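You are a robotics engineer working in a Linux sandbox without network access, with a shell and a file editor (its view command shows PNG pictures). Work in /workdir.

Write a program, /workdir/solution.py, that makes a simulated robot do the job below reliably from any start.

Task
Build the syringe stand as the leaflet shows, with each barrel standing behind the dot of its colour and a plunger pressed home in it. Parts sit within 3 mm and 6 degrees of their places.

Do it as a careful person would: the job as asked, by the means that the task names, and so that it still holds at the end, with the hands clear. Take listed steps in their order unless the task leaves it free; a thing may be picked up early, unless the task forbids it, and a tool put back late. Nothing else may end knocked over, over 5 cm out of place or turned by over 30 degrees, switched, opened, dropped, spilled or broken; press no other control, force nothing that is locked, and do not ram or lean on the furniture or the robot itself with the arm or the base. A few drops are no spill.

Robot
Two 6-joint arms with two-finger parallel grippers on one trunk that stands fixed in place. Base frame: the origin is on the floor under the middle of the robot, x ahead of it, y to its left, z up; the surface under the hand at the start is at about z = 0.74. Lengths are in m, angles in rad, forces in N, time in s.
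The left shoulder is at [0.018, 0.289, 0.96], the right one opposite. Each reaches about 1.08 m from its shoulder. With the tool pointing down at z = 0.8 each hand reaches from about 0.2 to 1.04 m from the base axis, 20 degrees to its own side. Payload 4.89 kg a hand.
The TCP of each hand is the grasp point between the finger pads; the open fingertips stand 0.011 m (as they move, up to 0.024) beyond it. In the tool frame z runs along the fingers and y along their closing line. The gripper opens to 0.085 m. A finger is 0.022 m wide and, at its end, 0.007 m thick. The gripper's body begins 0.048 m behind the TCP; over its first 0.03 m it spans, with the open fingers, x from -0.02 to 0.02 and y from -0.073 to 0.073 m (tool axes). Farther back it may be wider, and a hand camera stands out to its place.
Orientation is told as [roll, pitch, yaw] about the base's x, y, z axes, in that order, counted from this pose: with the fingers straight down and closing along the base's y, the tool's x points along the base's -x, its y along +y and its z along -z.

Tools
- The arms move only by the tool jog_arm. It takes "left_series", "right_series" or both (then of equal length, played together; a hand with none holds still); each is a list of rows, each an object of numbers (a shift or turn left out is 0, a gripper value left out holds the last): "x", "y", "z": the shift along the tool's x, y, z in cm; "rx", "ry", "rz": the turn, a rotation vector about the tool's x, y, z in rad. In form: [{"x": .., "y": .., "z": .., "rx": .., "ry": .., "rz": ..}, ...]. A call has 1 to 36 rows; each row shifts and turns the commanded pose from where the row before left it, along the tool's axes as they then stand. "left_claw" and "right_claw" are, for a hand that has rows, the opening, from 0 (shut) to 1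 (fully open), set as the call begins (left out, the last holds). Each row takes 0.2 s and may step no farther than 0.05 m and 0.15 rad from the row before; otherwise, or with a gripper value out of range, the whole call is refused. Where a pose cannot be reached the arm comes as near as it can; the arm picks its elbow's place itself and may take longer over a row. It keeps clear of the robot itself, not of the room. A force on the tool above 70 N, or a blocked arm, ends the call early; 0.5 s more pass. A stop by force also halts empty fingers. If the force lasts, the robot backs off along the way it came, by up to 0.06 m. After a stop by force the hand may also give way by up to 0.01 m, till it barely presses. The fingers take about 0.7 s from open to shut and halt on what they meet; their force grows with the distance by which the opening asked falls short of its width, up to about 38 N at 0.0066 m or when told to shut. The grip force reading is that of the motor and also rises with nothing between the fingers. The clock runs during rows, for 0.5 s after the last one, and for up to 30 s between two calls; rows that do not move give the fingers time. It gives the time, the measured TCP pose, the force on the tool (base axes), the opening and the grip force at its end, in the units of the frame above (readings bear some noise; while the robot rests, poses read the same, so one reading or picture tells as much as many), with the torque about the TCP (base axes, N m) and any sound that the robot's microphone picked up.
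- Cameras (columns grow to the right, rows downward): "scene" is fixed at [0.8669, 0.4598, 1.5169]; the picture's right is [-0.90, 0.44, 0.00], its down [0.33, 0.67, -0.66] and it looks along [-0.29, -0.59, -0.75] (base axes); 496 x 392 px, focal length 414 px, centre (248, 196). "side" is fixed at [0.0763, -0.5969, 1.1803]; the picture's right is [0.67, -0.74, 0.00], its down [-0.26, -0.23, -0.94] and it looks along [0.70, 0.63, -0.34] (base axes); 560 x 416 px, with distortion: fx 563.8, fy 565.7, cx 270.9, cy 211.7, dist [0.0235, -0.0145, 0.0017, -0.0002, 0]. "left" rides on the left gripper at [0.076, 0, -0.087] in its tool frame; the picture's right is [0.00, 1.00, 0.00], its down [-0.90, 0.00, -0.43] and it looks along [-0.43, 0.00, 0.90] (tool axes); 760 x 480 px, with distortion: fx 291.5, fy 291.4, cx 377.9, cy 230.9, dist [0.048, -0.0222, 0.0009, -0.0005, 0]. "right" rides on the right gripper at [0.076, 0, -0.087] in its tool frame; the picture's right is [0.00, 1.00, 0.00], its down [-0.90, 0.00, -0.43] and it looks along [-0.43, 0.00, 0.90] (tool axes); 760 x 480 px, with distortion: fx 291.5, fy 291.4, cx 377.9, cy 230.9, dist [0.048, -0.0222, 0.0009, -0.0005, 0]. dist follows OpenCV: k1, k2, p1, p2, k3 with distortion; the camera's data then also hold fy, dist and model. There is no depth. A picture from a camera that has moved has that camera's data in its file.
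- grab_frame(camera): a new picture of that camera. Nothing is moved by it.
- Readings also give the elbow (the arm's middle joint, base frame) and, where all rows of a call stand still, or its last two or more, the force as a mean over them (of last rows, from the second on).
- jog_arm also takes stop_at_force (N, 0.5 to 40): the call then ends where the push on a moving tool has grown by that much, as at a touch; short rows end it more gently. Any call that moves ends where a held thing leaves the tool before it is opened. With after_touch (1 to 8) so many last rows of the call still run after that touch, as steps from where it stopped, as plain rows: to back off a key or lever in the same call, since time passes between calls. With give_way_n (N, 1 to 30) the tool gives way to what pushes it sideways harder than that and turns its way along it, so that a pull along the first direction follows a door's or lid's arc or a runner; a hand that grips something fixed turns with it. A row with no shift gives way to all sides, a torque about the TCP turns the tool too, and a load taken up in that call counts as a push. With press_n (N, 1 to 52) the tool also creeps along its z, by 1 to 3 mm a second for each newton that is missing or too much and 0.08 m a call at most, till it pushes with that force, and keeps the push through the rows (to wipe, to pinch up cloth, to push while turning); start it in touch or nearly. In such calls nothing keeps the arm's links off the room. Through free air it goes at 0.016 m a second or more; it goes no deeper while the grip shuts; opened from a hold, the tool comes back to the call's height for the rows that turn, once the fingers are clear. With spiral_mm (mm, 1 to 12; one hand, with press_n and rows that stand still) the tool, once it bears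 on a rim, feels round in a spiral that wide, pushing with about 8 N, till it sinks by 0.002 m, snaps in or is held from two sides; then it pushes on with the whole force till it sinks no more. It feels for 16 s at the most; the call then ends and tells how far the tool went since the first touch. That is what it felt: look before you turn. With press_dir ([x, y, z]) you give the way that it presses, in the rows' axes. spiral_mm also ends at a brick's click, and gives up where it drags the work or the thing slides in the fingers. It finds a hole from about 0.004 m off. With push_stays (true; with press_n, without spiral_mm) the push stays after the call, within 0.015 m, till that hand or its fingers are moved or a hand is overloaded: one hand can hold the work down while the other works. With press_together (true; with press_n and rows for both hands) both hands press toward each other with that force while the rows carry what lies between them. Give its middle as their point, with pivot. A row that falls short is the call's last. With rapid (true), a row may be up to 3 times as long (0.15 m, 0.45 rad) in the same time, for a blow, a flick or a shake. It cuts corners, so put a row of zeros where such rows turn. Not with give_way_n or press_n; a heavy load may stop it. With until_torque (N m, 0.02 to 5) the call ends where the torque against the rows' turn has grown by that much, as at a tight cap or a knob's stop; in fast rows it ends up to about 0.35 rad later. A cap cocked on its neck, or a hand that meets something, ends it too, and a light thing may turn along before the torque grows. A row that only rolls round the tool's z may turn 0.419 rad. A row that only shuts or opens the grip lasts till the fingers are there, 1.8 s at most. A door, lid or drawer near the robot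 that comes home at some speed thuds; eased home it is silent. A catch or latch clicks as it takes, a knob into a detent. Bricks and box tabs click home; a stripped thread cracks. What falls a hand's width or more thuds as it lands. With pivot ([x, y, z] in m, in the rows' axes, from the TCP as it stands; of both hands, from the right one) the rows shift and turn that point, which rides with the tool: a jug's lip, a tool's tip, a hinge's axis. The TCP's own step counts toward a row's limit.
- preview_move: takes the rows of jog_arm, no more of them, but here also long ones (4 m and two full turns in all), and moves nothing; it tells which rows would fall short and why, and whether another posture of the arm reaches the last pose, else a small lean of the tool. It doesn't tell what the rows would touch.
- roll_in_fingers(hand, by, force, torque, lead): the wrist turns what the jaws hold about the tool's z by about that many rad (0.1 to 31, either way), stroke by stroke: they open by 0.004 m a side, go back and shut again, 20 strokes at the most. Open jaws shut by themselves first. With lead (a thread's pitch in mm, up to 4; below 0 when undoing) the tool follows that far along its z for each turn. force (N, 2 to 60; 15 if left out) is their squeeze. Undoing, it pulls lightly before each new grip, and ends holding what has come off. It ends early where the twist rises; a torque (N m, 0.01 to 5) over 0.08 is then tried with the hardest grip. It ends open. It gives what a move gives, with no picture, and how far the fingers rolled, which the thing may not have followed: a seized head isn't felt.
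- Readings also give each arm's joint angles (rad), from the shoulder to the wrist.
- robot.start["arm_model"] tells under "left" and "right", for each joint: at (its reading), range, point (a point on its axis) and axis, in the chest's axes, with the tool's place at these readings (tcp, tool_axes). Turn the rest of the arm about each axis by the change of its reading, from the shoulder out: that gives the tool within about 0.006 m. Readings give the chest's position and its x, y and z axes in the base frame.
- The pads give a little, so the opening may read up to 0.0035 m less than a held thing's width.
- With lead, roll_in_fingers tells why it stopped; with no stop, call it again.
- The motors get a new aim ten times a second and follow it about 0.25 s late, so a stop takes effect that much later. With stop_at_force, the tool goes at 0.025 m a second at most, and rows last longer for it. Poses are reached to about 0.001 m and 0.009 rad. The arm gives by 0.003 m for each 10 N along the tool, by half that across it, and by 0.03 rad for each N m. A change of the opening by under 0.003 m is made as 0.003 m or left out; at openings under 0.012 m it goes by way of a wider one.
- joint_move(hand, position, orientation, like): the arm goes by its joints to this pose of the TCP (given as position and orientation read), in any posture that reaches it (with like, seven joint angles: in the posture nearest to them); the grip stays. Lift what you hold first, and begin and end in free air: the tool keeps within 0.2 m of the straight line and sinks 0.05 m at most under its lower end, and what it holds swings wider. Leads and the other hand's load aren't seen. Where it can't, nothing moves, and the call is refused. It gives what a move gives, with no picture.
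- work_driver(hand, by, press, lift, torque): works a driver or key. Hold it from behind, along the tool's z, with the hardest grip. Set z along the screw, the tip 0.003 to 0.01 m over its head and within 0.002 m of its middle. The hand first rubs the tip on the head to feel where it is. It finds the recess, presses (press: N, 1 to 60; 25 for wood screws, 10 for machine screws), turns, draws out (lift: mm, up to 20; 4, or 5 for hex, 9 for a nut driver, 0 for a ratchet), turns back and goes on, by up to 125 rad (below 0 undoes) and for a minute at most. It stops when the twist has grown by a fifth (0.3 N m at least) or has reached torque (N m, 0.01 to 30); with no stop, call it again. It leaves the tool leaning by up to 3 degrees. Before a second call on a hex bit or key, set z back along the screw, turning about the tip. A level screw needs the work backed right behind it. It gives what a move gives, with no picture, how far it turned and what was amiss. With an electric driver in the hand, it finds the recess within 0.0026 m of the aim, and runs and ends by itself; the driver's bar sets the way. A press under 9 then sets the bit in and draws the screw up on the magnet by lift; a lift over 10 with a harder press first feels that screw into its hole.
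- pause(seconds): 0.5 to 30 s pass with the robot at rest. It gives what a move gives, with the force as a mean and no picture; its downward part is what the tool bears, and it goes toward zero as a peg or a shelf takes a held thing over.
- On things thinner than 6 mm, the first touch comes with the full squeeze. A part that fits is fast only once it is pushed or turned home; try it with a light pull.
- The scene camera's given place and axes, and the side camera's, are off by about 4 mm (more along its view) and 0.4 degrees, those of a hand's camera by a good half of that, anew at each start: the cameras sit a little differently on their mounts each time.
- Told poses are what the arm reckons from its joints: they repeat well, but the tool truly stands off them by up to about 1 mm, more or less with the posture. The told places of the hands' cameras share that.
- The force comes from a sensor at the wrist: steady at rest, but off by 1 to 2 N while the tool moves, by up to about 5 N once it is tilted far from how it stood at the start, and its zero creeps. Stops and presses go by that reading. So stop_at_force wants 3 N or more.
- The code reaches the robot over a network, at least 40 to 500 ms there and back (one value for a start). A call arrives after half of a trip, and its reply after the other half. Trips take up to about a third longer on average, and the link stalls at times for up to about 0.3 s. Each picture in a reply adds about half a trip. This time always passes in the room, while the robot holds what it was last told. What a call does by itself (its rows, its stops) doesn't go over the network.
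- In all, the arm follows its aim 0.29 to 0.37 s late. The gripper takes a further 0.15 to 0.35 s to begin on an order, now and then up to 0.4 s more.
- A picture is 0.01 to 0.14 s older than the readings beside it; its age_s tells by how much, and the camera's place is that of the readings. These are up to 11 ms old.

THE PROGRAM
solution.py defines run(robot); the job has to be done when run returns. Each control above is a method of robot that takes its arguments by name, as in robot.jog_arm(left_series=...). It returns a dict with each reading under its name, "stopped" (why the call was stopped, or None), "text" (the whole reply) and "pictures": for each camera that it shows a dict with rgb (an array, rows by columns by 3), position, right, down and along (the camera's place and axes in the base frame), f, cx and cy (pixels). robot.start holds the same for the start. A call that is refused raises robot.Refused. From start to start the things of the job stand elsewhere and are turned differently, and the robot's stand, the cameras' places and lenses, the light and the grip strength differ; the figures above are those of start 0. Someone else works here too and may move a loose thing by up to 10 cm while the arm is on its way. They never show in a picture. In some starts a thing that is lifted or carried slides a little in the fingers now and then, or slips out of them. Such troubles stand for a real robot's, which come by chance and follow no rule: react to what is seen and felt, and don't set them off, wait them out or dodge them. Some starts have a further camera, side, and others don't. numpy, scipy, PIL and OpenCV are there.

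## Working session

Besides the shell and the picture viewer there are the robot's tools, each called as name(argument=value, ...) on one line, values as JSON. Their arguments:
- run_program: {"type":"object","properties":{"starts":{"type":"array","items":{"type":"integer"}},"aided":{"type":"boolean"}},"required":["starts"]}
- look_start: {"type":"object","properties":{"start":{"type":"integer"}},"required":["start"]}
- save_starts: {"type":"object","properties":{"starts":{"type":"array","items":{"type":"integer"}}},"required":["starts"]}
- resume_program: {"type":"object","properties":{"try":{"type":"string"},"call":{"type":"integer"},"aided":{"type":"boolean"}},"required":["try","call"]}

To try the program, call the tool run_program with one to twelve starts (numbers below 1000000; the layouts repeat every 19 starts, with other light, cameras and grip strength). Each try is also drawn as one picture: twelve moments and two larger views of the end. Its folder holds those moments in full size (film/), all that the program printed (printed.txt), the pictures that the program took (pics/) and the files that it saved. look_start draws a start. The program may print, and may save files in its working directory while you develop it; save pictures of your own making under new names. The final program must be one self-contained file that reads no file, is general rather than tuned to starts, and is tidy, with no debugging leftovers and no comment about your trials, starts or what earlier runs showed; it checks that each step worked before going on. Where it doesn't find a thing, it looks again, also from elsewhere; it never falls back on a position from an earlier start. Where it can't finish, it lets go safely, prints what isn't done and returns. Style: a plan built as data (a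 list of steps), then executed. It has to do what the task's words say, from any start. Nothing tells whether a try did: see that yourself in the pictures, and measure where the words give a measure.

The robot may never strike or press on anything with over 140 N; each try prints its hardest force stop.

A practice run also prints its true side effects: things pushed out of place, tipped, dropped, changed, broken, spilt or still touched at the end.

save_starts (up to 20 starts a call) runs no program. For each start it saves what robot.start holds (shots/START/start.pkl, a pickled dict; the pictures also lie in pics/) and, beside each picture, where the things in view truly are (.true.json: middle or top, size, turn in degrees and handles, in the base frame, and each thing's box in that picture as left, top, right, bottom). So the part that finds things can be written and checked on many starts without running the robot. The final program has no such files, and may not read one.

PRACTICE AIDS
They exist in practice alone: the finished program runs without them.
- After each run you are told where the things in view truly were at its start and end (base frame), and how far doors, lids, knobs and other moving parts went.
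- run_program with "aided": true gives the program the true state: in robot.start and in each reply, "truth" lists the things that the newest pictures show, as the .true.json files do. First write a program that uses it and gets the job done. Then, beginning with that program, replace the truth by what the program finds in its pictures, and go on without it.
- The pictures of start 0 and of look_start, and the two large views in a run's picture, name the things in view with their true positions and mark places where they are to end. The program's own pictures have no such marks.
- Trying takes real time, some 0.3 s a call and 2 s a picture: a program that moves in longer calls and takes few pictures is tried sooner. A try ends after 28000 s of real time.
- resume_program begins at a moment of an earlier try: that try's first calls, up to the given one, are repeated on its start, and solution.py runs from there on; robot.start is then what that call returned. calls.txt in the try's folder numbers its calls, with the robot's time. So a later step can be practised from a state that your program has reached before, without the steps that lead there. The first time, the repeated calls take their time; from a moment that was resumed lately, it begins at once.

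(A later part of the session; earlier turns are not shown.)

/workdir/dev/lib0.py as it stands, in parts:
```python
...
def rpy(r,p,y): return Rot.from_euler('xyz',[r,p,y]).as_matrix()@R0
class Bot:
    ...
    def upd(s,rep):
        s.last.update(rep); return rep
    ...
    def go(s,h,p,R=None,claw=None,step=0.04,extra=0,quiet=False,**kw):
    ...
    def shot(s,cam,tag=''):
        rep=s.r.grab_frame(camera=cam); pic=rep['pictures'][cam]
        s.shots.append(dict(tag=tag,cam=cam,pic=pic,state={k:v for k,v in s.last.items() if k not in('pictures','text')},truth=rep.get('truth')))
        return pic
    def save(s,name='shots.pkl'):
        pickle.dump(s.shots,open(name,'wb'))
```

View /workdir/view/a.png

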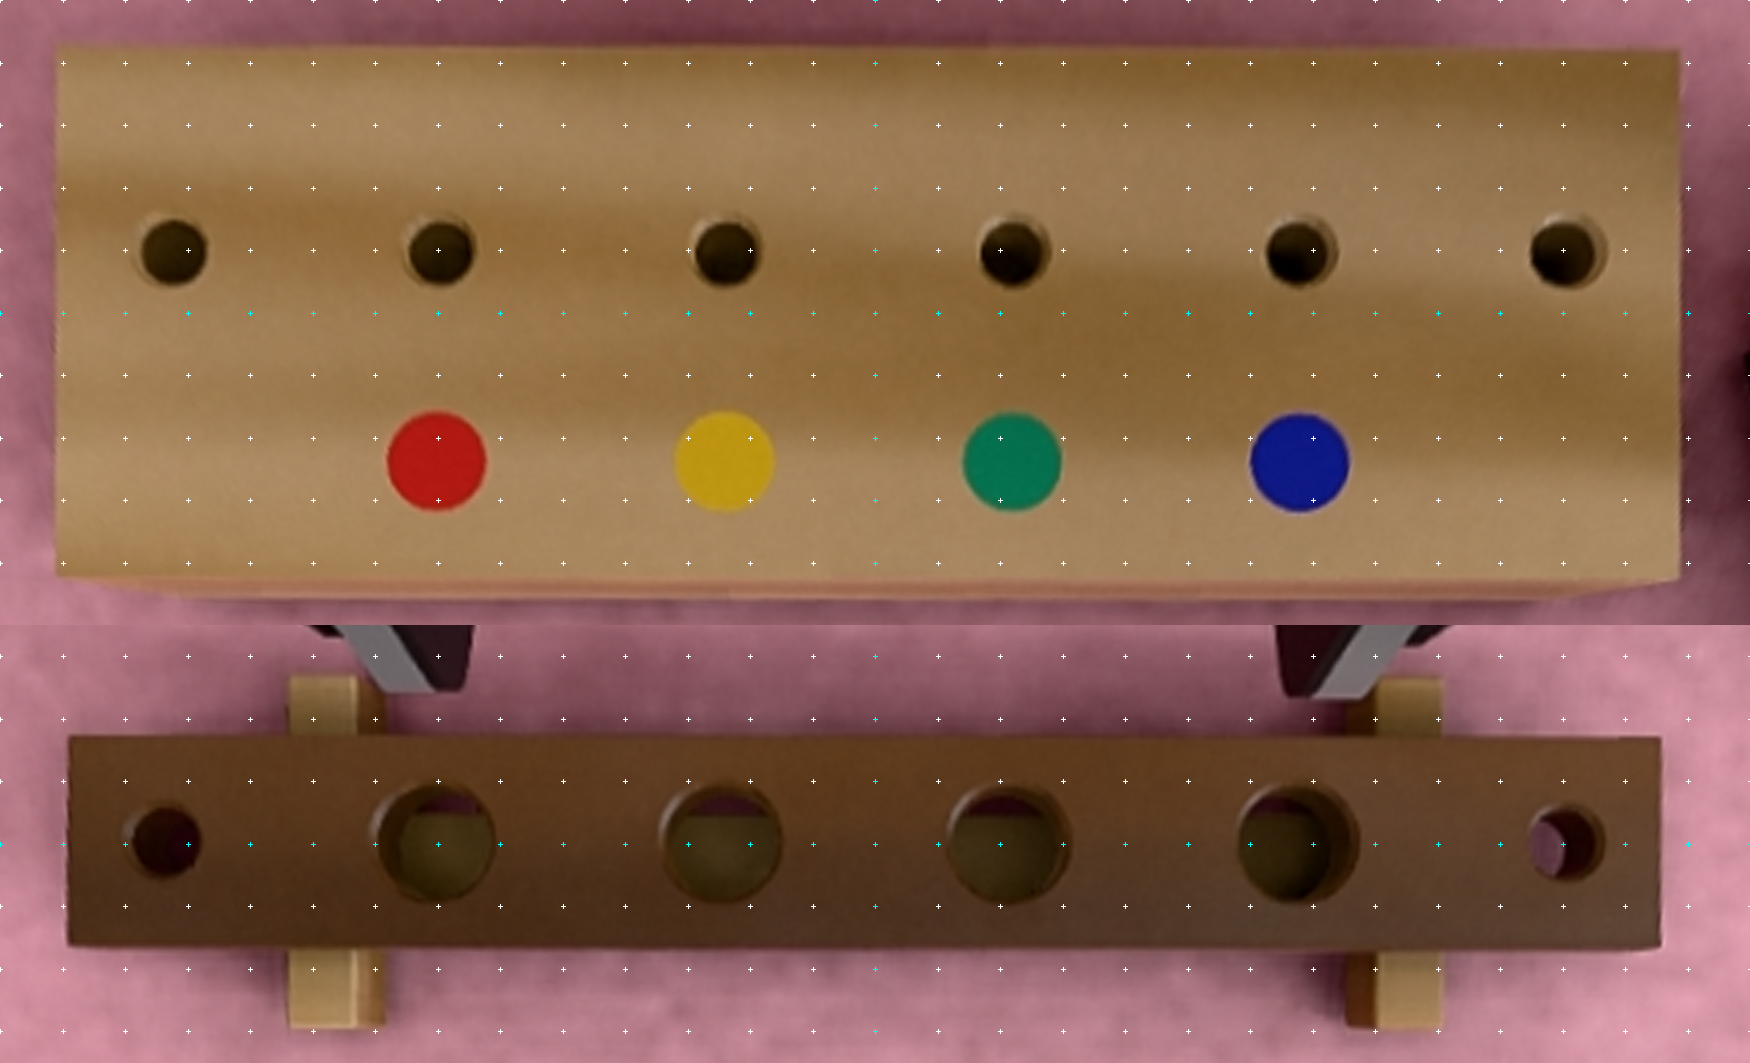

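View /workdir/view/b.png

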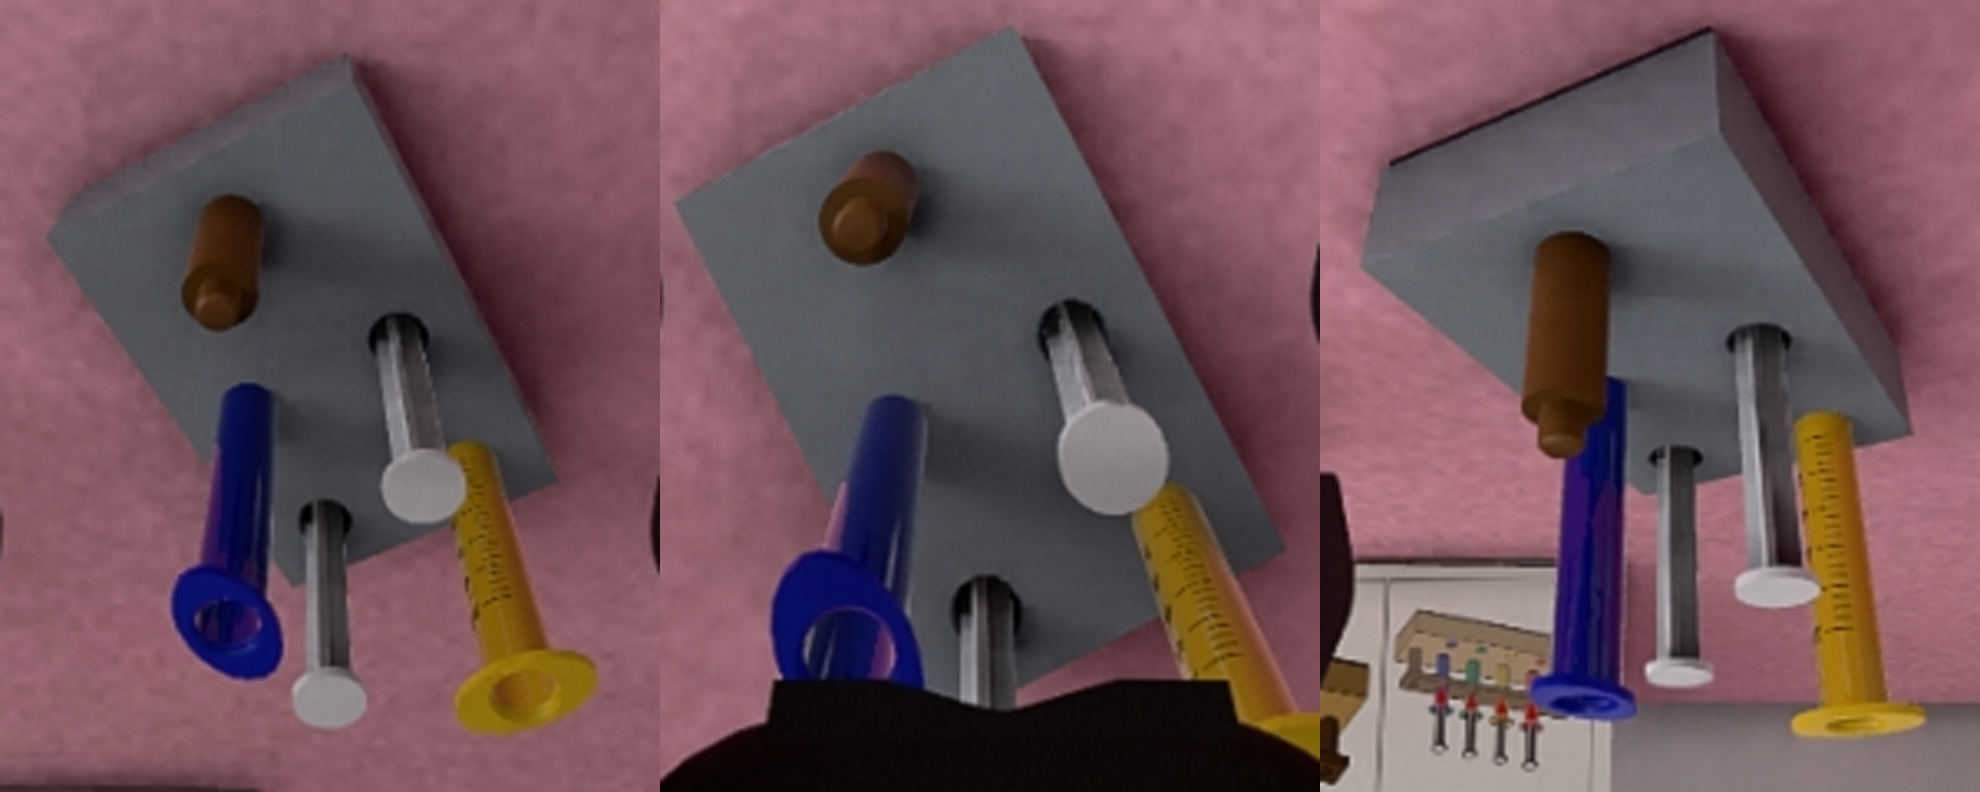

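```bash
cd /workdir; cat > dev/truth.py <<'EOF'
import json,glob,pickle,numpy as np
def truth(s):
    th={}
    for f in glob.glob(f'/workdir/shots/{s}/pics/*.true.json'):
        for t in json.load(open(f))['things']: th[(t['name'],tuple(t['centre']))]=t
    return list(th.values())
def start(s): return pickle.load(open(f'/workdir/shots/{s}/start.pkl','rb'))
EOF
python3 -c "
import sys; sys.path.insert(0,'dev')
from truth import *
for s in range(19):
    T=truth(s)
    for b in sorted([t for t in T if t['name']=='drying block'],key=lambda t:-t['centre'][1]):
        a=np.radians(b['yaw']); R=np.array([[np.cos(a),-np.sin(a)],[np.sin(a),np.cos(a)]])
        o=[]
        for t in T:
            if t['name'] in('stand post','syringe barrel','syringe plunger'):
                d=(np.array(t['centre'][:2])-b['centre'][:2])@R
                if np.hypot(*d)<.1: o.append((t['name'].split()[1][:4],int(round(d[0]*1000)),int(round(d[1]*1000)),int((t['yaw']-b['yaw'])%360),t['tilt']))
        if s<8: print(s,'L' if b['centre'][1]>0 else 'R',sorted(o))
    for t in T:
        if 'leaf' in t['name']: print(s,t)
print(set(t['name'] for s in range(19) for t in truth(s)))
for s in (0,4,12): print(start(s)['arm_model']['left']['point'][:2],start(s)['arm_model']['right']['point'][:2])
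"; python3 -c "
import pickle
S=pickle.load(open('/workdir/runs/002_start0/shots.pkl','rb'))
print([t for t in S[-1]['truth'] if 'leaf' in t['name']])"
```

```text
0 L [('barr', -25, 52, 0, 0), ('barr', 25, 2, 90, 0), ('plun', -25, 2, 0, 0), ('plun', 25, 53, 0, 0), ('post', 1, -52, 0, 0)]
0 R [('barr', -25, 52, 0, 0), ('barr', 25, 2, 90, 0), ('plun', -24, 2, 0, 0), ('plun', 25, 53, 0, 0), ('post', 1, -52, 0, 0)]
1 L [('barr', -26, 52, 0, 0), ('barr', 25, 2, 90, 0), ('plun', -25, 1, 0, 0), ('plun', 25, 52, 0, 0), ('post', -1, -52, 0, 0)]
1 R [('barr', -25, 52, 0, 0), ('barr', 24, 2, 90, 0), ('plun', -25, 2, 0, 0), ('plun', 24, 53, 0, 0), ('post', 1, -52, 0, 0)]
1 {'name': 'syringe leaflet', 'centre': [1.019, 0.135, 0.873], 'size': [0.42, 0.193, 0.265], 'yaw': -89.0, 'tilt': 0, 'foot_top_z': [0.74, 1.005], 'box': [70, 292, 414, 495]}
2 L [('barr', -26, 52, 0, 0), ('barr', 25, 2, 90, 0), ('plun', -25, 2, 0, 0), ('plun', 24, 52, 0, 0), ('post', 0, -52, 0, 0)]
2 R [('barr', -24, 52, 0, 0), ('barr', 26, 2, 90, 0), ('plun', -25, 2, 0, 0), ('plun', 26, 52, 0, 0), ('post', 0, -52, 0, 0)]
3 L [('barr', -25, 52, 0, 0), ('barr', 25, 2, 90, 0), ('plun', -25, 1, 0, 0), ('plun', 25, 52, 0, 0), ('post', 1, -52, 0, 0)]
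3 R [('barr', -25, 53, 0, 0), ('barr', 25, 3, 90, 0), ('plun', -25, 2, 0, 0), ('plun', 25, 52, 0, 0), ('post', 0, -52, 0, 0)]
4 R [('barr', -25, 52, 0, 0), ('barr', 25, 2, 90, 0), ('plun', -24, 2, 0, 0), ('plun', 25, 52, 0, 0), ('post', 1, -52, 0, 0)]
5 L [('barr', -25, 52, 0, 0), ('barr', 25, 3, 90, 0), ('plun', -24, 2, 0, 0), ('plun', 26, 53, 0, 0), ('post', 1, -51, 0, 0)]
6 L [('barr', -25, 52, 0, 0), ('barr', 25, 2, 90, 0), ('plun', -25, 1, 0, 0), ('plun', 25, 52, 0, 0), ('post', 1, -52, 0, 0)]
6 R [('barr', -25, 51, 0, 0), ('barr', 25, 2, 90, 0), ('plun', -25, 1, 0, 0), ('plun', 25, 52, 0, 0), ('post', 1, -52, 0, 0)]
6 {'name': 'syringe leaflet', 'centre': [0.934, -0.057, 0.873], 'size': [0.42, 0.193, 0.265], 'yaw': -111.0, 'tilt': 0, 'foot_top_z': [0.74, 1.005], 'box': [-35, 237, 337, 495]}
7 L [('barr', -25, 53, 0, 0), ('barr', 25, 2, 90, 0), ('plun', -26, 2, 0, 0), ('plun', 25, 51, 0, 0), ('post', -1, -52, 0, 0)]
7 R [('barr', -25, 52, 0, 0), ('barr', 25, 3, 90, 0), ('plun', -25, 2, 0, 0), ('plun', 24, 52, 0, 0), ('post', 0, -52, 0, 0)]
14 {'name': 'syringe leaflet', 'centre': [1.017, 0.192, 0.873], 'size': [0.42, 0.193, 0.265], 'yaw': -96.0, 'tilt': 0, 'foot_top_z': [0.74, 1.005], 'box': [132, 309, 447, 495]}
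15 {'name': 'syringe leaflet', 'centre': [0.934, 0.12, 0.873], 'size': [0.42, 0.193, 0.265], 'yaw': -100.0, 'tilt': 0, 'foot_top_z': [0.74, 1.005], 'box': [-35, 242, 331, 495]}
16 {'name': 'syringe leaflet', 'centre': [1.004, -0.115, 0.873], 'size': [0.42, 0.193, 0.265], 'yaw': -76.0, 'tilt': 0, 'foot_top_z': [0.74, 1.005], 'box': [111, 338, 337, 495]}
17 {'name': 'syringe leaflet', 'centre': [0.964, -0.078, 0.873], 'size': [0.42, 0.193, 0.265], 'yaw': -90.0, 'tilt': 0, 'foot_top_z': [0.74, 1.005], 'box': [112, 322, 381, 495]}
18 {'name': 'syringe leaflet', 'centre': [1.011, -0.084, 0.873], 'size': [0.42, 0.193, 0.265], 'yaw': -79.0, 'tilt': 0, 'foot_top_z': [0.74, 1.005], 'box': [129, 364, 360, 495]}
{'syringe barrel', 'drying block', 'kitchen roll', 'syringe leaflet', 'stand rail', 'stand post', 'syringe plunger', 'rail rest', 'syringe stand base'}
[[0.06, 0.42, 0.0], [0.0182, 0.2885, 0.0]] [[0.06, -0.42, 0.0], [0.0667, -0.2822, 0.0]]
[[0.06, 0.42, 0.0], [0.1686, 0.3349, 0.0]] [[0.06, -0.42, 0.0], [0.0495, -0.2824, 0.0]]
[[0.06, 0.42, 0.0], [0.0636, 0.282, 0.0]] [[0.06, -0.42, 0.0], [0.0583, -0.282, 0.0]]
[{'name': 'syringe leaflet', 'centre': [0.991, -0.035, 0.873], 'size': [0.42, 0.193, 0.265], 'yaw': -92.0, 'tilt': 0, 'foot_top_z': [0.74, 1.005]}]
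```

look_start(start=12)

```text
time: 0.0
left_position: [0.6697, 0.3016, 1.0205]
left_orientation: [-0.002, 0.0, 0.0]
left_force: [0.0, 0.0, 0.0]
left_wrist_torque: [0.0, 0.0, 0.0]
left_opening: 0.0852
left_gripper_force: 0.1
left_joint angles: [-0.026, 0.305, 0.0, 1.531, 1.836, 1.569, -0.026]
left_elbow: [0.1882, 0.416, 1.365]
right_position: [0.6133, -0.278, 1.012]
right_orientation: [0.005, -0.002, -0.004]
right_force: [0.0, 0.0, 0.0]
right_wrist_torque: [0.0, 0.0, 0.0]
right_opening: 0.0852
right_gripper_force: 0.2
right_joint angles: [0.012, 0.195, 0.0, 1.695, 1.892, 1.566, 0.016]
right_elbow: [0.1419, -0.412, 1.3771]
chest position: [0.0, -0.0, 0.9601]
chest axes: [[1.0, -0.0002, 0.0], [0.0002, 1.0, 0.0], [0.0, 0.0, 1.0]]
pictures: runs/003_start12/pics/000_scene.png, runs/003_start12/pics/000_right.png, runs/003_start12/pics/000_left.png, runs/003_start12/pics/000_side.png
```

View /workdir/view/scene0.png

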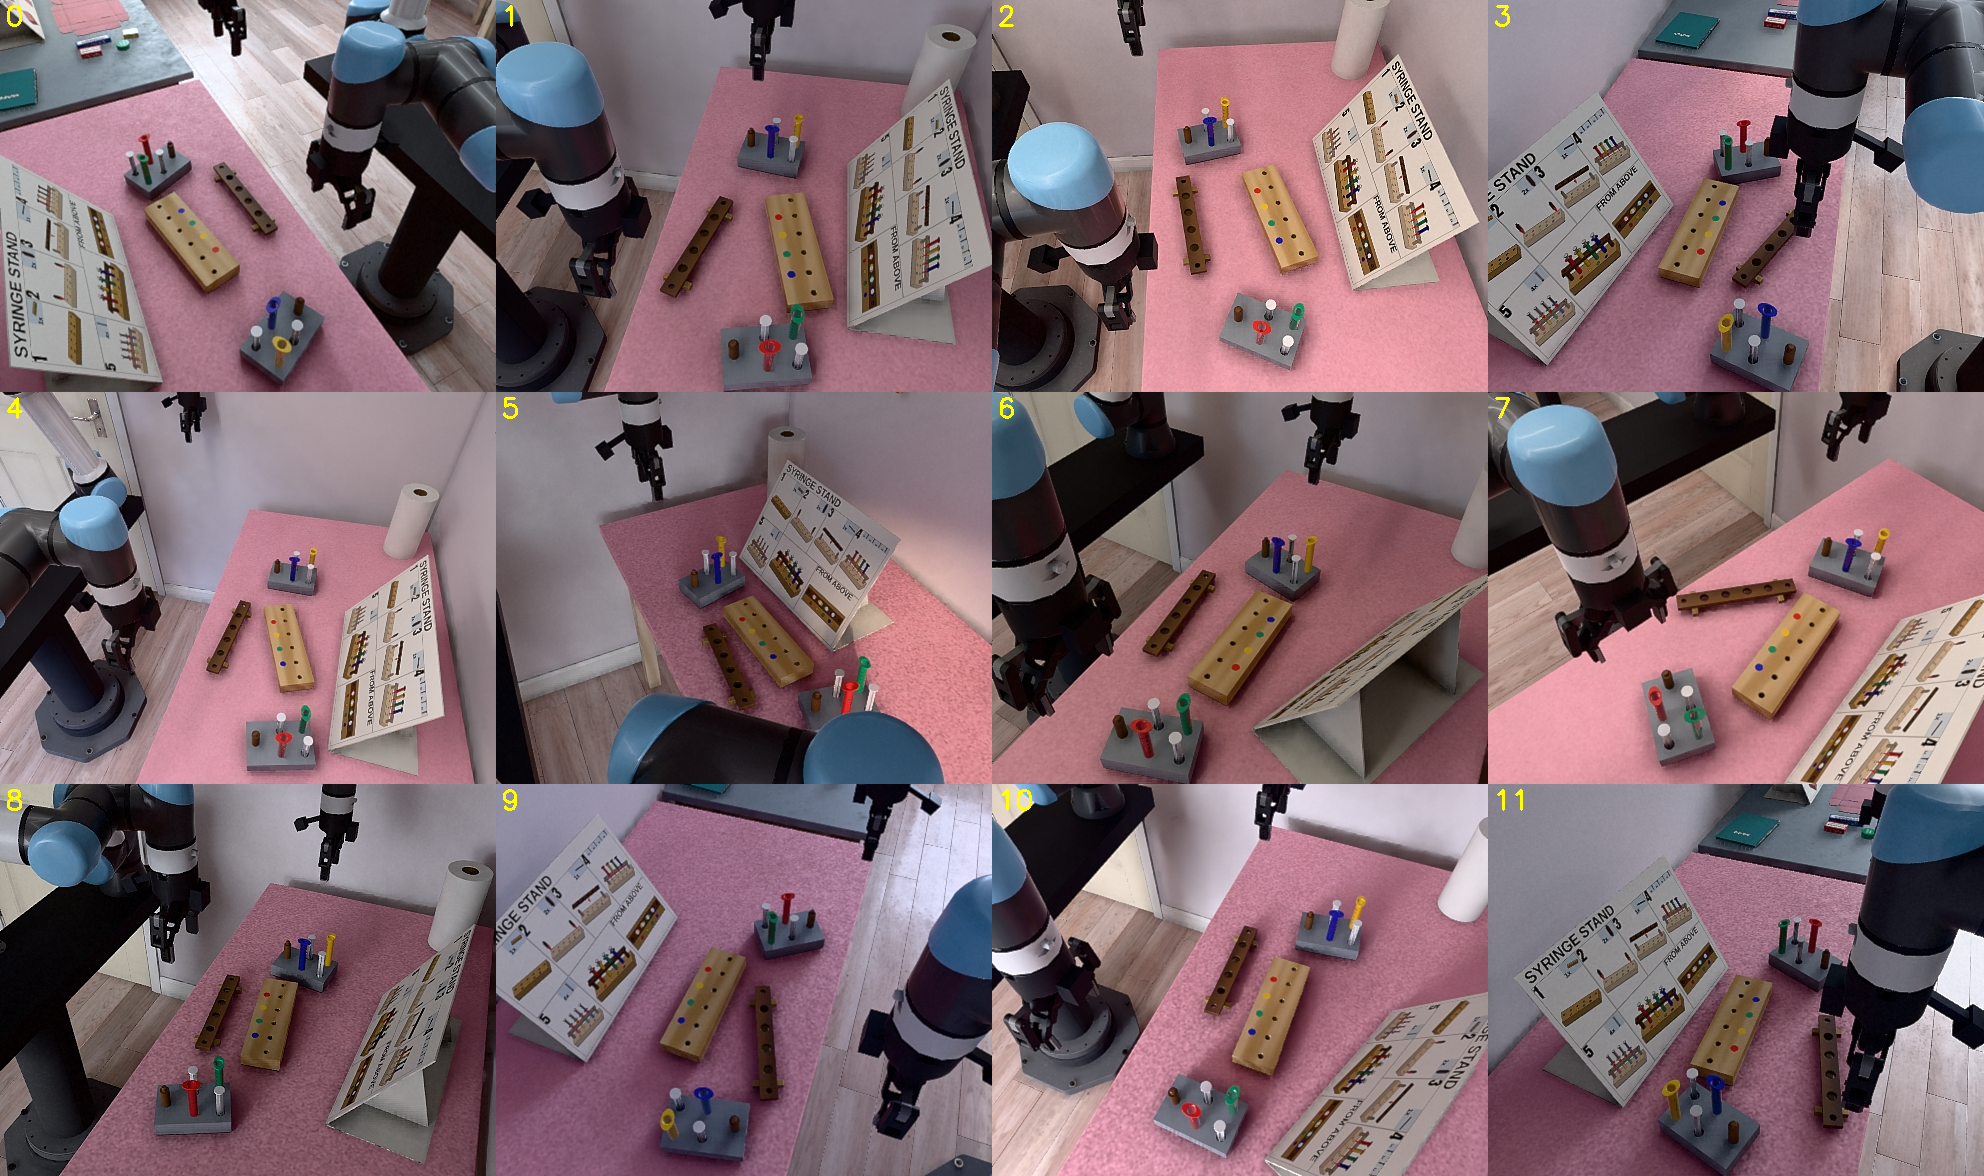

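View /workdir/runs/003_start12/pics/000_scene.png

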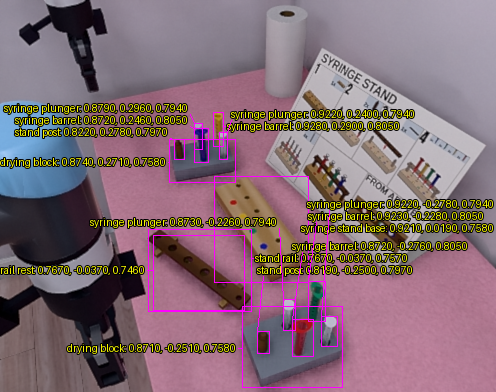

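```bash
cd /workdir; cat > dev/e2.py <<'EOF'
def run(robot):
    b=Bot(robot)
    def show(tag,h='right'):
        print(tag,b.last['time'],b.last[h+'_position'],b.last[h+'_orientation'],b.last[h+'_joint angles'],b.last[h+'_force'],b.last[h+'_opening'],b.last[h+'_gripper_force'])
    P=np.array([0.55,-0.2,0.95]);R=rpy(0,-0.6,0.3)
    for i in range(6):
        b.go('right',P,R)
    for i in range(3):
        b.upd(robot.jog_arm(right_series=[dict(x=0)])); show('zero')
    b.upd(robot.pause(seconds=1)); show('pause')
    b.go('right',P,rpy(0,0,0)); show('s')
    b.upd(robot.pause(seconds=1)); show('pause')
    for i in range(8):
        b.upd(robot.jog_arm(right_series=[dict(y=0.03)])); show('y+.3mm')
    for i in range(6):
        b.upd(robot.jog_arm(right_series=[dict(y=-0.03)])); show('y-.3mm')
    for i in range(6):
        b.upd(robot.jog_arm(right_series=[dict(rz=0.002)])); show('rz')
    for i in range(6):
        b.upd(robot.jog_arm(right_series=[dict(rz=-0.002)])); show('-rz')
    r=robot.preview_move(right_series=[dict(x=-60)]); print(r['text'],r.keys())
    # gripper silhouettes
    b.go('right',[0.36,-0.33,1.08],rpy(0,0,0.73))
    for c in (1,0.4,0.2,0):
        b.go('right',[0.36,-0.33,1.08],rpy(0,0,0.73),claw=c,extra=4); b.shot('side',c); b.shot('right',c)
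    b.go('right',[0.36,-0.33,1.08],rpy(0,0,0.73-1.57),claw=0.2); b.shot('side','x')
    b.go('right',[0.36,-0.33,1.0],rpy(0,0,0.73-1.57),claw=0.2); b.shot('side','x')
    b.go('right',[0.36,-0.33,1.0],rpy(0,0,0.73),claw=0.2); b.shot('side','x')
    b.save()
EOF
cat dev/lib0.py dev/e2.py > solution.py
```

```text
(no output)
```

run_program(starts=[0])

```text
start 0: the program ran to its end; ended at 76 s after 58 calls; force stops 0; side effects: none; picture: runs/004_start0/film.png
truly, at the start (base frame, m): syringe stand base middle [0.749, -0.083, 0.758], turned -78.0 degrees; stand post middle [0.626, 0.181, 0.797], turned -63.0 degrees; stand post middle [0.697, -0.341, 0.797], turned -66.0 degrees; stand rail middle [0.583, -0.148, 0.757], turned -85.0 degrees; syringe barrel middle [0.756, -0.341, 0.805], turned 24.0 degrees; syringe barrel middle [0.707, 0.251, 0.805], turned -63.0 degrees; syringe barrel middle [0.781, -0.275, 0.805], turned -66.0 degrees; syringe barrel middle [0.685, 0.184, 0.805], turned 27.0 degrees; syringe plunger middle [0.802, -0.32, 0.794], turned -66.0 degrees; syringe plunger middle [0.73, 0.207, 0.794], turned -63.0 degrees; syringe plunger middle [0.736, -0.296, 0.794], turned -66.0 degrees; syringe plunger middle [0.663, 0.228, 0.794], turned -63.0 degrees; drying block middle [0.672, 0.205, 0.758], turned -63.0 degrees; rail rest middle [0.583, -0.148, 0.746], turned -85.0 degrees; drying block middle [0.744, -0.319, 0.758], turned -66.0 degrees
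truly, at the end (base frame, m): syringe stand base middle [0.749, -0.083, 0.758], turned -78.0 degrees; stand post middle [0.626, 0.181, 0.797], turned -63.0 degrees; stand post middle [0.697, -0.341, 0.797], turned -66.0 degrees; stand rail middle [0.583, -0.148, 0.757], turned -85.0 degrees; syringe barrel middle [0.756, -0.341, 0.805], turned 24.0 degrees; syringe barrel middle [0.707, 0.251, 0.805], turned -63.0 degrees; syringe barrel middle [0.781, -0.275, 0.805], turned -66.0 degrees; syringe barrel middle [0.685, 0.184, 0.805], turned 27.0 degrees; syringe plunger middle [0.802, -0.32, 0.794], turned -66.0 degrees; syringe plunger middle [0.73, 0.207, 0.794], turned -63.0 degrees; syringe plunger middle [0.736, -0.296, 0.794], turned -66.0 degrees; syringe plunger middle [0.663, 0.228, 0.794], turned -63.0 degrees; drying block middle [0.672, 0.205, 0.758], turned -63.0 degrees; rail rest middle [0.583, -0.148, 0.746], turned -85.0 degrees
, -0.1, 0.4] 0.0853 0.0
rz 40.5 [0.5495, -0.1992, 0.9499] [0.002, 0.002, -0.005] [0.171, 0.178, 0.0, 1.888, 2.065, 1.569, 0.176] [0.5, -0.1, 0.6] 0.0853 0.1
rz 41.7 [0.5495, -0.1992, 0.9499] [0.002, 0.002, -0.005] [0.171, 0.178, 0.0, 1.888, 2.065, 1.569, 0.176] [0.4, -0.1, 0.6] 0.0853 0.1
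rz 42.9 [0.5495, -0.1992, 0.9499] [0.002, 0.002, -0.005] [0.171, 0.178, 0.0, 1.888, 2.065, 1.569, 0.176] [0.5, 0.1, 0.5] 0.0853 0.0
-rz 44.2 [0.5495, -0.1992, 0.9499] [0.002, 0.002, -0.005] [0.171, 0.178, 0.0, 1.888, 2.065, 1.569, 0.176] [0.4, -0.1, 0.4] 0.0853 0.0
-rz 45.4 [0.5495, -0.1992, 0.9499] [0.002, 0.002, -0.005] [0.171, 0.178, 0.0, 1.888, 2.065, 1.569, 0.176] [0.4, 0.2, 0.5] 0.0853 0.1
-rz 46.6 [0.5495, -0.1992, 0.9499] [0.002, 0.002, -0.005] [0.171, 0.178, 0.0, 1.888, 2.065, 1.569, 0.176] [0.4, 0.0, 0.4] 0.0853 0.1
-rz 47.9 [0.5495, -0.1992, 0.9499] [0.002, 0.002, -0.005] [0.171, 0.178, 0.0, 1.888, 2.065, 1.569, 0.176] [0.4, -0.1, 0.4] 0.0853 0.1
-rz 49.1 [0.5495, -0.1992, 0.9499] [0.002, 0.002, 0.003] [0.171, 0.178, 0.0, 1.888, 2.065, 1.569, 0.168] [0.8, -0.1, 0.2] 0.0853 0.0
-rz 50.3 [0.5495, -0.1992, 0.9499] [0.002, 0.002, 0.003] [0.171, 0.178, 0.0, 1.888, 2.065, 1.569, 0.168] [0.7, -0.1, 0.0] 0.0853 0.0
right hand would fall short: row 1 (row 1: joint 3 at its end (1 is at the shoulder); short by 0.222 m and 0.0 rad; no clear posture reaches the last pose from here) dict_keys(['stopped', 'text', 'right hand would fall short', 'pictures'])
go right t 53.1 [ 0.36 -0.33  1.08] err mm [ 0.3  0.  -0.9] rot [ 0.0084 -0.0019  0.002 ] F [0.9, 0.0, 0.1] op 0.0853 0.1 None []
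go right t 55.1 [ 0.36 -0.33  1.08] err mm [ 0.3 -0.4  0.1] rot [-0.0051 -0.0018 -0.001 ] F [0.5, -0.6, 0.1] op 0.0853 0.0 None []
go right t 58.2 [ 0.36 -0.33  1.08] err mm [ 0.3 -0.4  0.1] rot [-0.0011  0.0057 -0.    ] F [0.6, -0.8, 0.4] op 0.034 0.1 None []
go right t 61.2 [ 0.36 -0.33  1.08] err mm [-0.8  0.4  0.3] rot [ 0.0018 -0.0051 -0.    ] F [0.5, -0.4, 0.1] op 0.0167 0.0 None []
go right t 64.3 [ 0.36 -0.33  1.08] err mm [ 0.1 -0.3  0.2] rot [ 0.0002  0.0028 -0.    ] F [0.3, -0.1, 0.2] op 0.0 30.3 None []
go right t 69.2 [ 0.36 -0.33  1.08] err mm [ 0.2 -0.2  0.3] rot [0.0015 0.0013 0.    ] F [0.7, -0.7, 0.1] op 0.0167 0.0 None []
go right t 71.3 [ 0.36 -0.33  1.  ] err mm [ 0.   0.1 -0.3] rot [0.0015 0.0013 0.    ] F [0.4, -0.9, 0.9] op 0.0167 0.1 None []
go right t 75.7 [ 0.36 -0.33  1.  ] err mm [ 0.1  0.  -0.2] rot [-0.0037 -0.0033 -0.001 ] F [0.4, -0.6, 0.6] op 0.0167 0.1 None []
```

```bash
cd /workdir; head -36 runs/004_start0/printed.txt | cut -c1-170; python3 -c "
import pickle, numpy as np, cv2
from PIL import Image
S=pickle.load(open('runs/004_start0/shots.pkl','rb'))
ims=[s['pic']['rgb'] for s in S if s['cam']=='side']
ims=[(255*(i/255.)**0.55).astype(np.uint8)[:,130:430] for i in ims]
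Image.fromarray(cv2.resize(np.vstack([np.hstack([ims[0],ims[2],ims[3]]),np.hstack(ims[4:7])]),None,fx=1.5,fy=1.5,interpolation=cv2.INTER_CUBIC)).save('view/a.png')
"
```

```text
go right t 2.1 [ 0.55 -0.2   0.95] err mm [0.3 0.2 0.2] rot [-0.005  -0.0005 -0.0034] F [0.5, 0.1, 0.2] op 0.0853 0.0 None []
go right t 3.4 [ 0.55 -0.2   0.95] err mm [ 0.3 -0.2 -0.2] rot [ 0.0046 -0.0038  0.0063] F [0.7, -0.4, 0.5] op 0.0853 0.2 None []
go right t 4.6 [ 0.55 -0.2   0.95] err mm [-0.6  0.6 -0.3] rot [ 0.0011  0.0077 -0.0008] F [0.9, 0.0, 0.3] op 0.0853 0.2 None []
go right t 5.9 [ 0.55 -0.2   0.95] err mm [-0.2 -1.1  0.2] rot [-0.0021 -0.0017 -0.0017] F [0.4, 0.7, 0.0] op 0.0853 0.1 None []
go right t 7.1 [ 0.55 -0.2   0.95] err mm [0.2 0.2 0.2] rot [-0.0021 -0.0017 -0.0017] F [0.2, -0.1, 0.2] op 0.0853 0.1 None []
go right t 8.3 [ 0.55 -0.2   0.95] err mm [0.2 0.2 0.2] rot [-0.0021 -0.0017 -0.0017] F [0.5, -0.2, 0.1] op 0.0853 0.0 None []
zero 9.6 [0.5502, -0.1998, 0.9502] [-0.003, -0.601, 0.3] [0.126, 0.077, 0.0, 2.327, 2.997, 1.477, -0.143] [0.2, -0.2, 0.3] 0.0853 0.1
zero 10.8 [0.5502, -0.1998, 0.9502] [-0.003, -0.601, 0.3] [0.126, 0.077, 0.0, 2.327, 2.997, 1.477, -0.143] [0.3, 0.2, 0.2] 0.0853 0.1
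zero 12.1 [0.5502, -0.1998, 0.9502] [-0.003, -0.601, 0.3] [0.126, 0.077, 0.0, 2.327, 2.997, 1.477, -0.143] [0.2, -0.1, -0.1] 0.0853 0.0
pause 14.0 [0.5502, -0.1998, 0.9502] [-0.003, -0.601, 0.3] [0.126, 0.077, 0.0, 2.327, 2.997, 1.477, -0.143] [0.5, 0.2, 0.1] 0.0853 0.1
go right t 16.2 [ 0.55 -0.2   0.95] err mm [-0.5  0.3 -0.2] rot [0.002 0.    0.004] F [1.0, -1.1, -0.2] op 0.0853 0.1 None []
s 16.2 [0.5495, -0.1997, 0.9498] [0.002, 0.0, 0.004] [0.169, 0.178, 0.0, 1.888, 2.066, 1.569, 0.168] [1.0, -1.1, -0.2] 0.0853 0.1
pause 18.1 [0.5496, -0.1996, 0.9499] [0.002, 0.002, 0.004] [0.171, 0.178, 0.0, 1.888, 2.065, 1.569, 0.166] [1.2, -1.0, -0.2] 0.0853 0.1
y+.3mm 19.3 [0.5496, -0.1996, 0.9499] [0.002, 0.002, 0.004] [0.171, 0.178, 0.0, 1.888, 2.065, 1.569, 0.166] [0.8, -1.1, -0.1] 0.0853 0.1
y+.3mm 20.6 [0.5501, -0.1985, 0.95] [0.0, 0.002, 0.004] [0.171, 0.18, 0.0, 1.885, 2.065, 1.569, 0.168] [0.6, -0.7, -0.2] 0.0853 0.0
y+.3mm 21.8 [0.5501, -0.1985, 0.9501] [0.002, 0.002, 0.004] [0.171, 0.18, 0.0, 1.887, 2.065, 1.569, 0.168] [0.4, -0.8, 0.1] 0.0853 0.2
y+.3mm 23.0 [0.5501, -0.1985, 0.9501] [0.002, 0.002, 0.004] [0.171, 0.18, 0.0, 1.887, 2.065, 1.569, 0.168] [0.6, -0.6, -0.2] 0.0853 0.0
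y+.3mm 24.2 [0.5501, -0.1985, 0.9501] [0.002, 0.002, 0.004] [0.171, 0.18, 0.0, 1.887, 2.065, 1.569, 0.168] [0.7, -0.7, -0.1] 0.0853 0.1
y+.3mm 25.5 [0.5496, -0.1973, 0.95] [0.0, 0.002, 0.004] [0.175, 0.18, 0.0, 1.885, 2.065, 1.569, 0.171] [0.6, -0.4, 0.1] 0.0853 0.1
y+.3mm 26.7 [0.5496, -0.1973, 0.95] [0.002, 0.002, 0.004] [0.175, 0.18, 0.0, 1.885, 2.065, 1.569, 0.171] [0.5, -0.6, -0.2] 0.0853 0.1
y+.3mm 27.9 [0.5496, -0.1973, 0.95] [0.002, 0.002, 0.004] [0.175, 0.18, 0.0, 1.885, 2.065, 1.569, 0.171] [0.8, -0.5, 0.0] 0.0853 0.1
y-.3mm 29.3 [0.5496, -0.1973, 0.95] [0.002, 0.002, 0.004] [0.175, 0.18, 0.0, 1.885, 2.065, 1.569, 0.171] [0.6, -0.7, 0.1] 0.0853 0.1
y-.3mm 30.5 [0.5496, -0.1973, 0.95] [0.002, 0.002, 0.004] [0.175, 0.18, 0.0, 1.885, 2.065, 1.569, 0.171] [0.6, -0.7, -0.1] 0.0853 0.1
y-.3mm 31.8 [0.5496, -0.1973, 0.95] [0.002, 0.002, 0.004] [0.175, 0.18, 0.0, 1.885, 2.065, 1.569, 0.171] [0.5, -0.5, 0.1] 0.0853 0.2
y-.3mm 33.0 [0.5499, -0.1984, 0.95] [0.002, 0.002, 0.004] [0.173, 0.18, 0.0, 1.885, 2.065, 1.569, 0.169] [0.5, -0.1, 0.3] 0.0853 0.0
y-.3mm 34.2 [0.5499, -0.1983, 0.9499] [0.002, 0.002, 0.004] [0.173, 0.18, 0.0, 1.885, 2.065, 1.569, 0.169] [0.4, 0.0, 0.4] 0.0853 0.0
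y-.3mm 35.5 [0.5499, -0.1983, 0.9499] [0.002, 0.002, 0.004] [0.173, 0.18, 0.0, 1.885, 2.065, 1.569, 0.169] [0.5, -0.3, 0.6] 0.0853 0.0
rz 36.7 [0.5499, -0.1983, 0.95] [0.002, 0.002, 0.004] [0.173, 0.18, 0.0, 1.885, 2.065, 1.569, 0.169] [0.5, -0.2, 0.3] 0.0853 0.1
rz 37.9 [0.5499, -0.1983, 0.9499] [0.002, 0.002, 0.004] [0.173, 0.18, 0.0, 1.885, 2.065, 1.569, 0.169] [0.5, -0.4, 0.4] 0.0853 0.1
rz 39.2 [0.5495, -0.1992, 0.9499] [0.002, 0.002, -0.005] [0.171, 0.178, 0.0, 1.888, 2.065, 1.569, 0.176] [0.3, -0.1, 0.4] 0.0853 0.0
rz 40.5 [0.5495, -0.1992, 0.9499] [0.002, 0.002, -0.005] [0.171, 0.178, 0.0, 1.888, 2.065, 1.569, 0.176] [0.5, -0.1, 0.6] 0.0853 0.1
rz 41.7 [0.5495, -0.1992, 0.9499] [0.002, 0.002, -0.005] [0.171, 0.178, 0.0, 1.888, 2.065, 1.569, 0.176] [0.4, -0.1, 0.6] 0.0853 0.1
rz 42.9 [0.5495, -0.1992, 0.9499] [0.002, 0.002, -0.005] [0.171, 0.178, 0.0, 1.888, 2.065, 1.569, 0.176] [0.5, 0.1, 0.5] 0.0853 0.0
-rz 44.2 [0.5495, -0.1992, 0.9499] [0.002, 0.002, -0.005] [0.171, 0.178, 0.0, 1.888, 2.065, 1.569, 0.176] [0.4, -0.1, 0.4] 0.0853 0.0
-rz 45.4 [0.5495, -0.1992, 0.9499] [0.002, 0.002, -0.005] [0.171, 0.178, 0.0, 1.888, 2.065, 1.569, 0.176] [0.4, 0.2, 0.5] 0.0853 0.1
-rz 46.6 [0.5495, -0.1992, 0.9499] [0.002, 0.002, -0.005] [0.171, 0.178, 0.0, 1.888, 2.065, 1.569, 0.176] [0.4, 0.0, 0.4] 0.0853 0.1
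```

View /workdir/view/a.png

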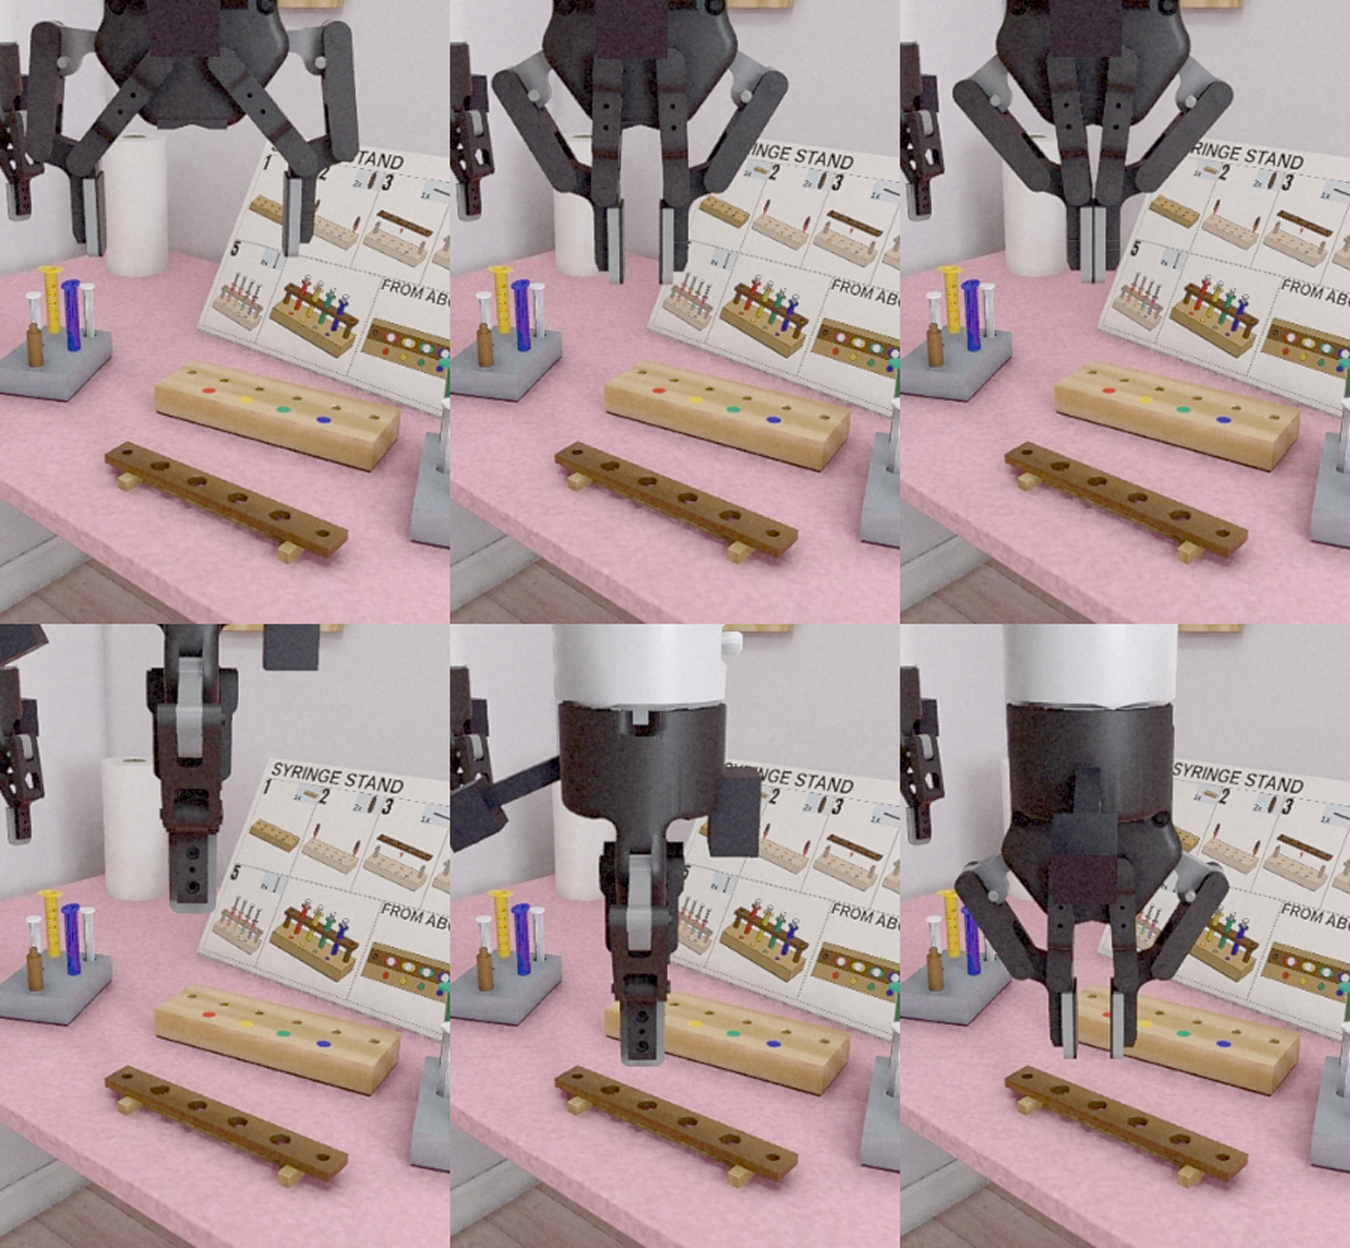

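```bash
cd /workdir; cat > dev/lib0.py <<'EOF'
import numpy as np, cv2, pickle, time
from scipy.spatial.transform import Rotation as Rot
R0=np.diag([-1.,1.,-1.])
def rpy(r,p,y): return Rot.from_euler('xyz',[r,p,y]).as_matrix()@R0
UP=np.array([0,0,1.])
class Bot:
    def __init__(s,robot):
        s.r=robot; s.last=dict(robot.start); s.n=0; s.shots=[]
        s.cmd={h:s.pose(h) for h in('left','right')}
    def upd(s,rep):
        s.last.update(rep); return rep
    def pose(s,h): return np.array(s.last[h+'_position']), rpy(*s.last[h+'_orientation'])
    def rows(s,p0,Ra,p1,Rb,step=0.04,turn=0.12):
        w=Rot.from_matrix(Ra.T@Rb).as_rotvec()
        n=max(1,int(np.ceil(max(np.linalg.norm(p1-p0)/step,np.linalg.norm(w)/turn)-1e-6)))
        out=[];R=Ra
        for i in range(n):
            d=R.T@(p1-p0)/n*100
            out.append(dict(x=d[0],y=d[1],z=d[2],rx=w[0]/n,ry=w[1]/n,rz=w[2]/n))
            R=R@Rot.from_rotvec(w/n).as_matrix()
        return [{k:float(v) for k,v in r.items()} for r in out]
    def go(s,h,p,R=None,claw=None,step=0.04,extra=0,quiet=False,fine=0,tag='',**kw):
        p0,Ra=s.cmd[h]; p=np.array(p,float)
        if R is None: R=Ra
        if fine:
            rows=s.rows(p0,Ra,p+UP*fine,R,step)+s.rows(p+UP*fine,R,p,R,0.003)
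        else: rows=s.rows(p0,Ra,p,R,step)
        rows+=[dict(x=0.)]*extra
        if claw is not None: kw[h+'_claw']=claw
        while rows:
            rep=s.upd(s.r.jog_arm(**{h+'_series':rows[:36]},**kw)); rows=rows[36:]
            if rep['stopped']: break
        q,Rq=s.pose(h)
        s.cmd[h]=(p,R)
        if rep['stopped'] or 'press_n' in kw: s.cmd[h]=(q,Rq if 'give_way_n' in kw else R)
        if not quiet: print(tag,h[0],'t',rep['time'],q,'e',np.round((q-p)*1000,1),np.round(Rot.from_matrix(Rq@R.T).as_rotvec()*1000).astype(int),'F',rep[h+'_force'],'op',rep[h+'_opening'],rep[h+'_gripper_force'],rep['stopped'] or '',[l for l in rep['text'].split('\n') if not l.startswith(('left_','right_','chest','time','left joints','right joints'))])
        return rep
    def shot(s,cam,tag=''):
        rep=s.r.grab_frame(camera=cam); pic=rep['pictures'][cam]
        s.shots.append(dict(tag=tag,cam=cam,pic=pic,state={k:v for k,v in s.last.items() if k not in('pictures','text')},truth=rep.get('truth')))
        return pic
    def save(s,name='shots.pkl'):
        pickle.dump(s.shots,open(name,'wb'))
EOF
cat > dev/e3.py <<'EOF'
def run(robot):
    b=Bot(robot)
    rng=np.random.default_rng(0)
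    for i in range(5):
        P=np.array([0.6,-0.25,0.98])+rng.uniform(-.05,.05,3);R=rpy(0,rng.uniform(-.8,0),rng.uniform(-.5,.5))
        b.go('right',P,R,tag='coarse')
        b.go('right',P,R,fine=0.003,tag='fine3')
        b.go('right',P,R,fine=0.009,tag='fine9')
        b.go('right',P,R,extra=2,tag='wait')
EOF
cat dev/lib0.py dev/e3.py > solution.py
```

```text
(no output)
```

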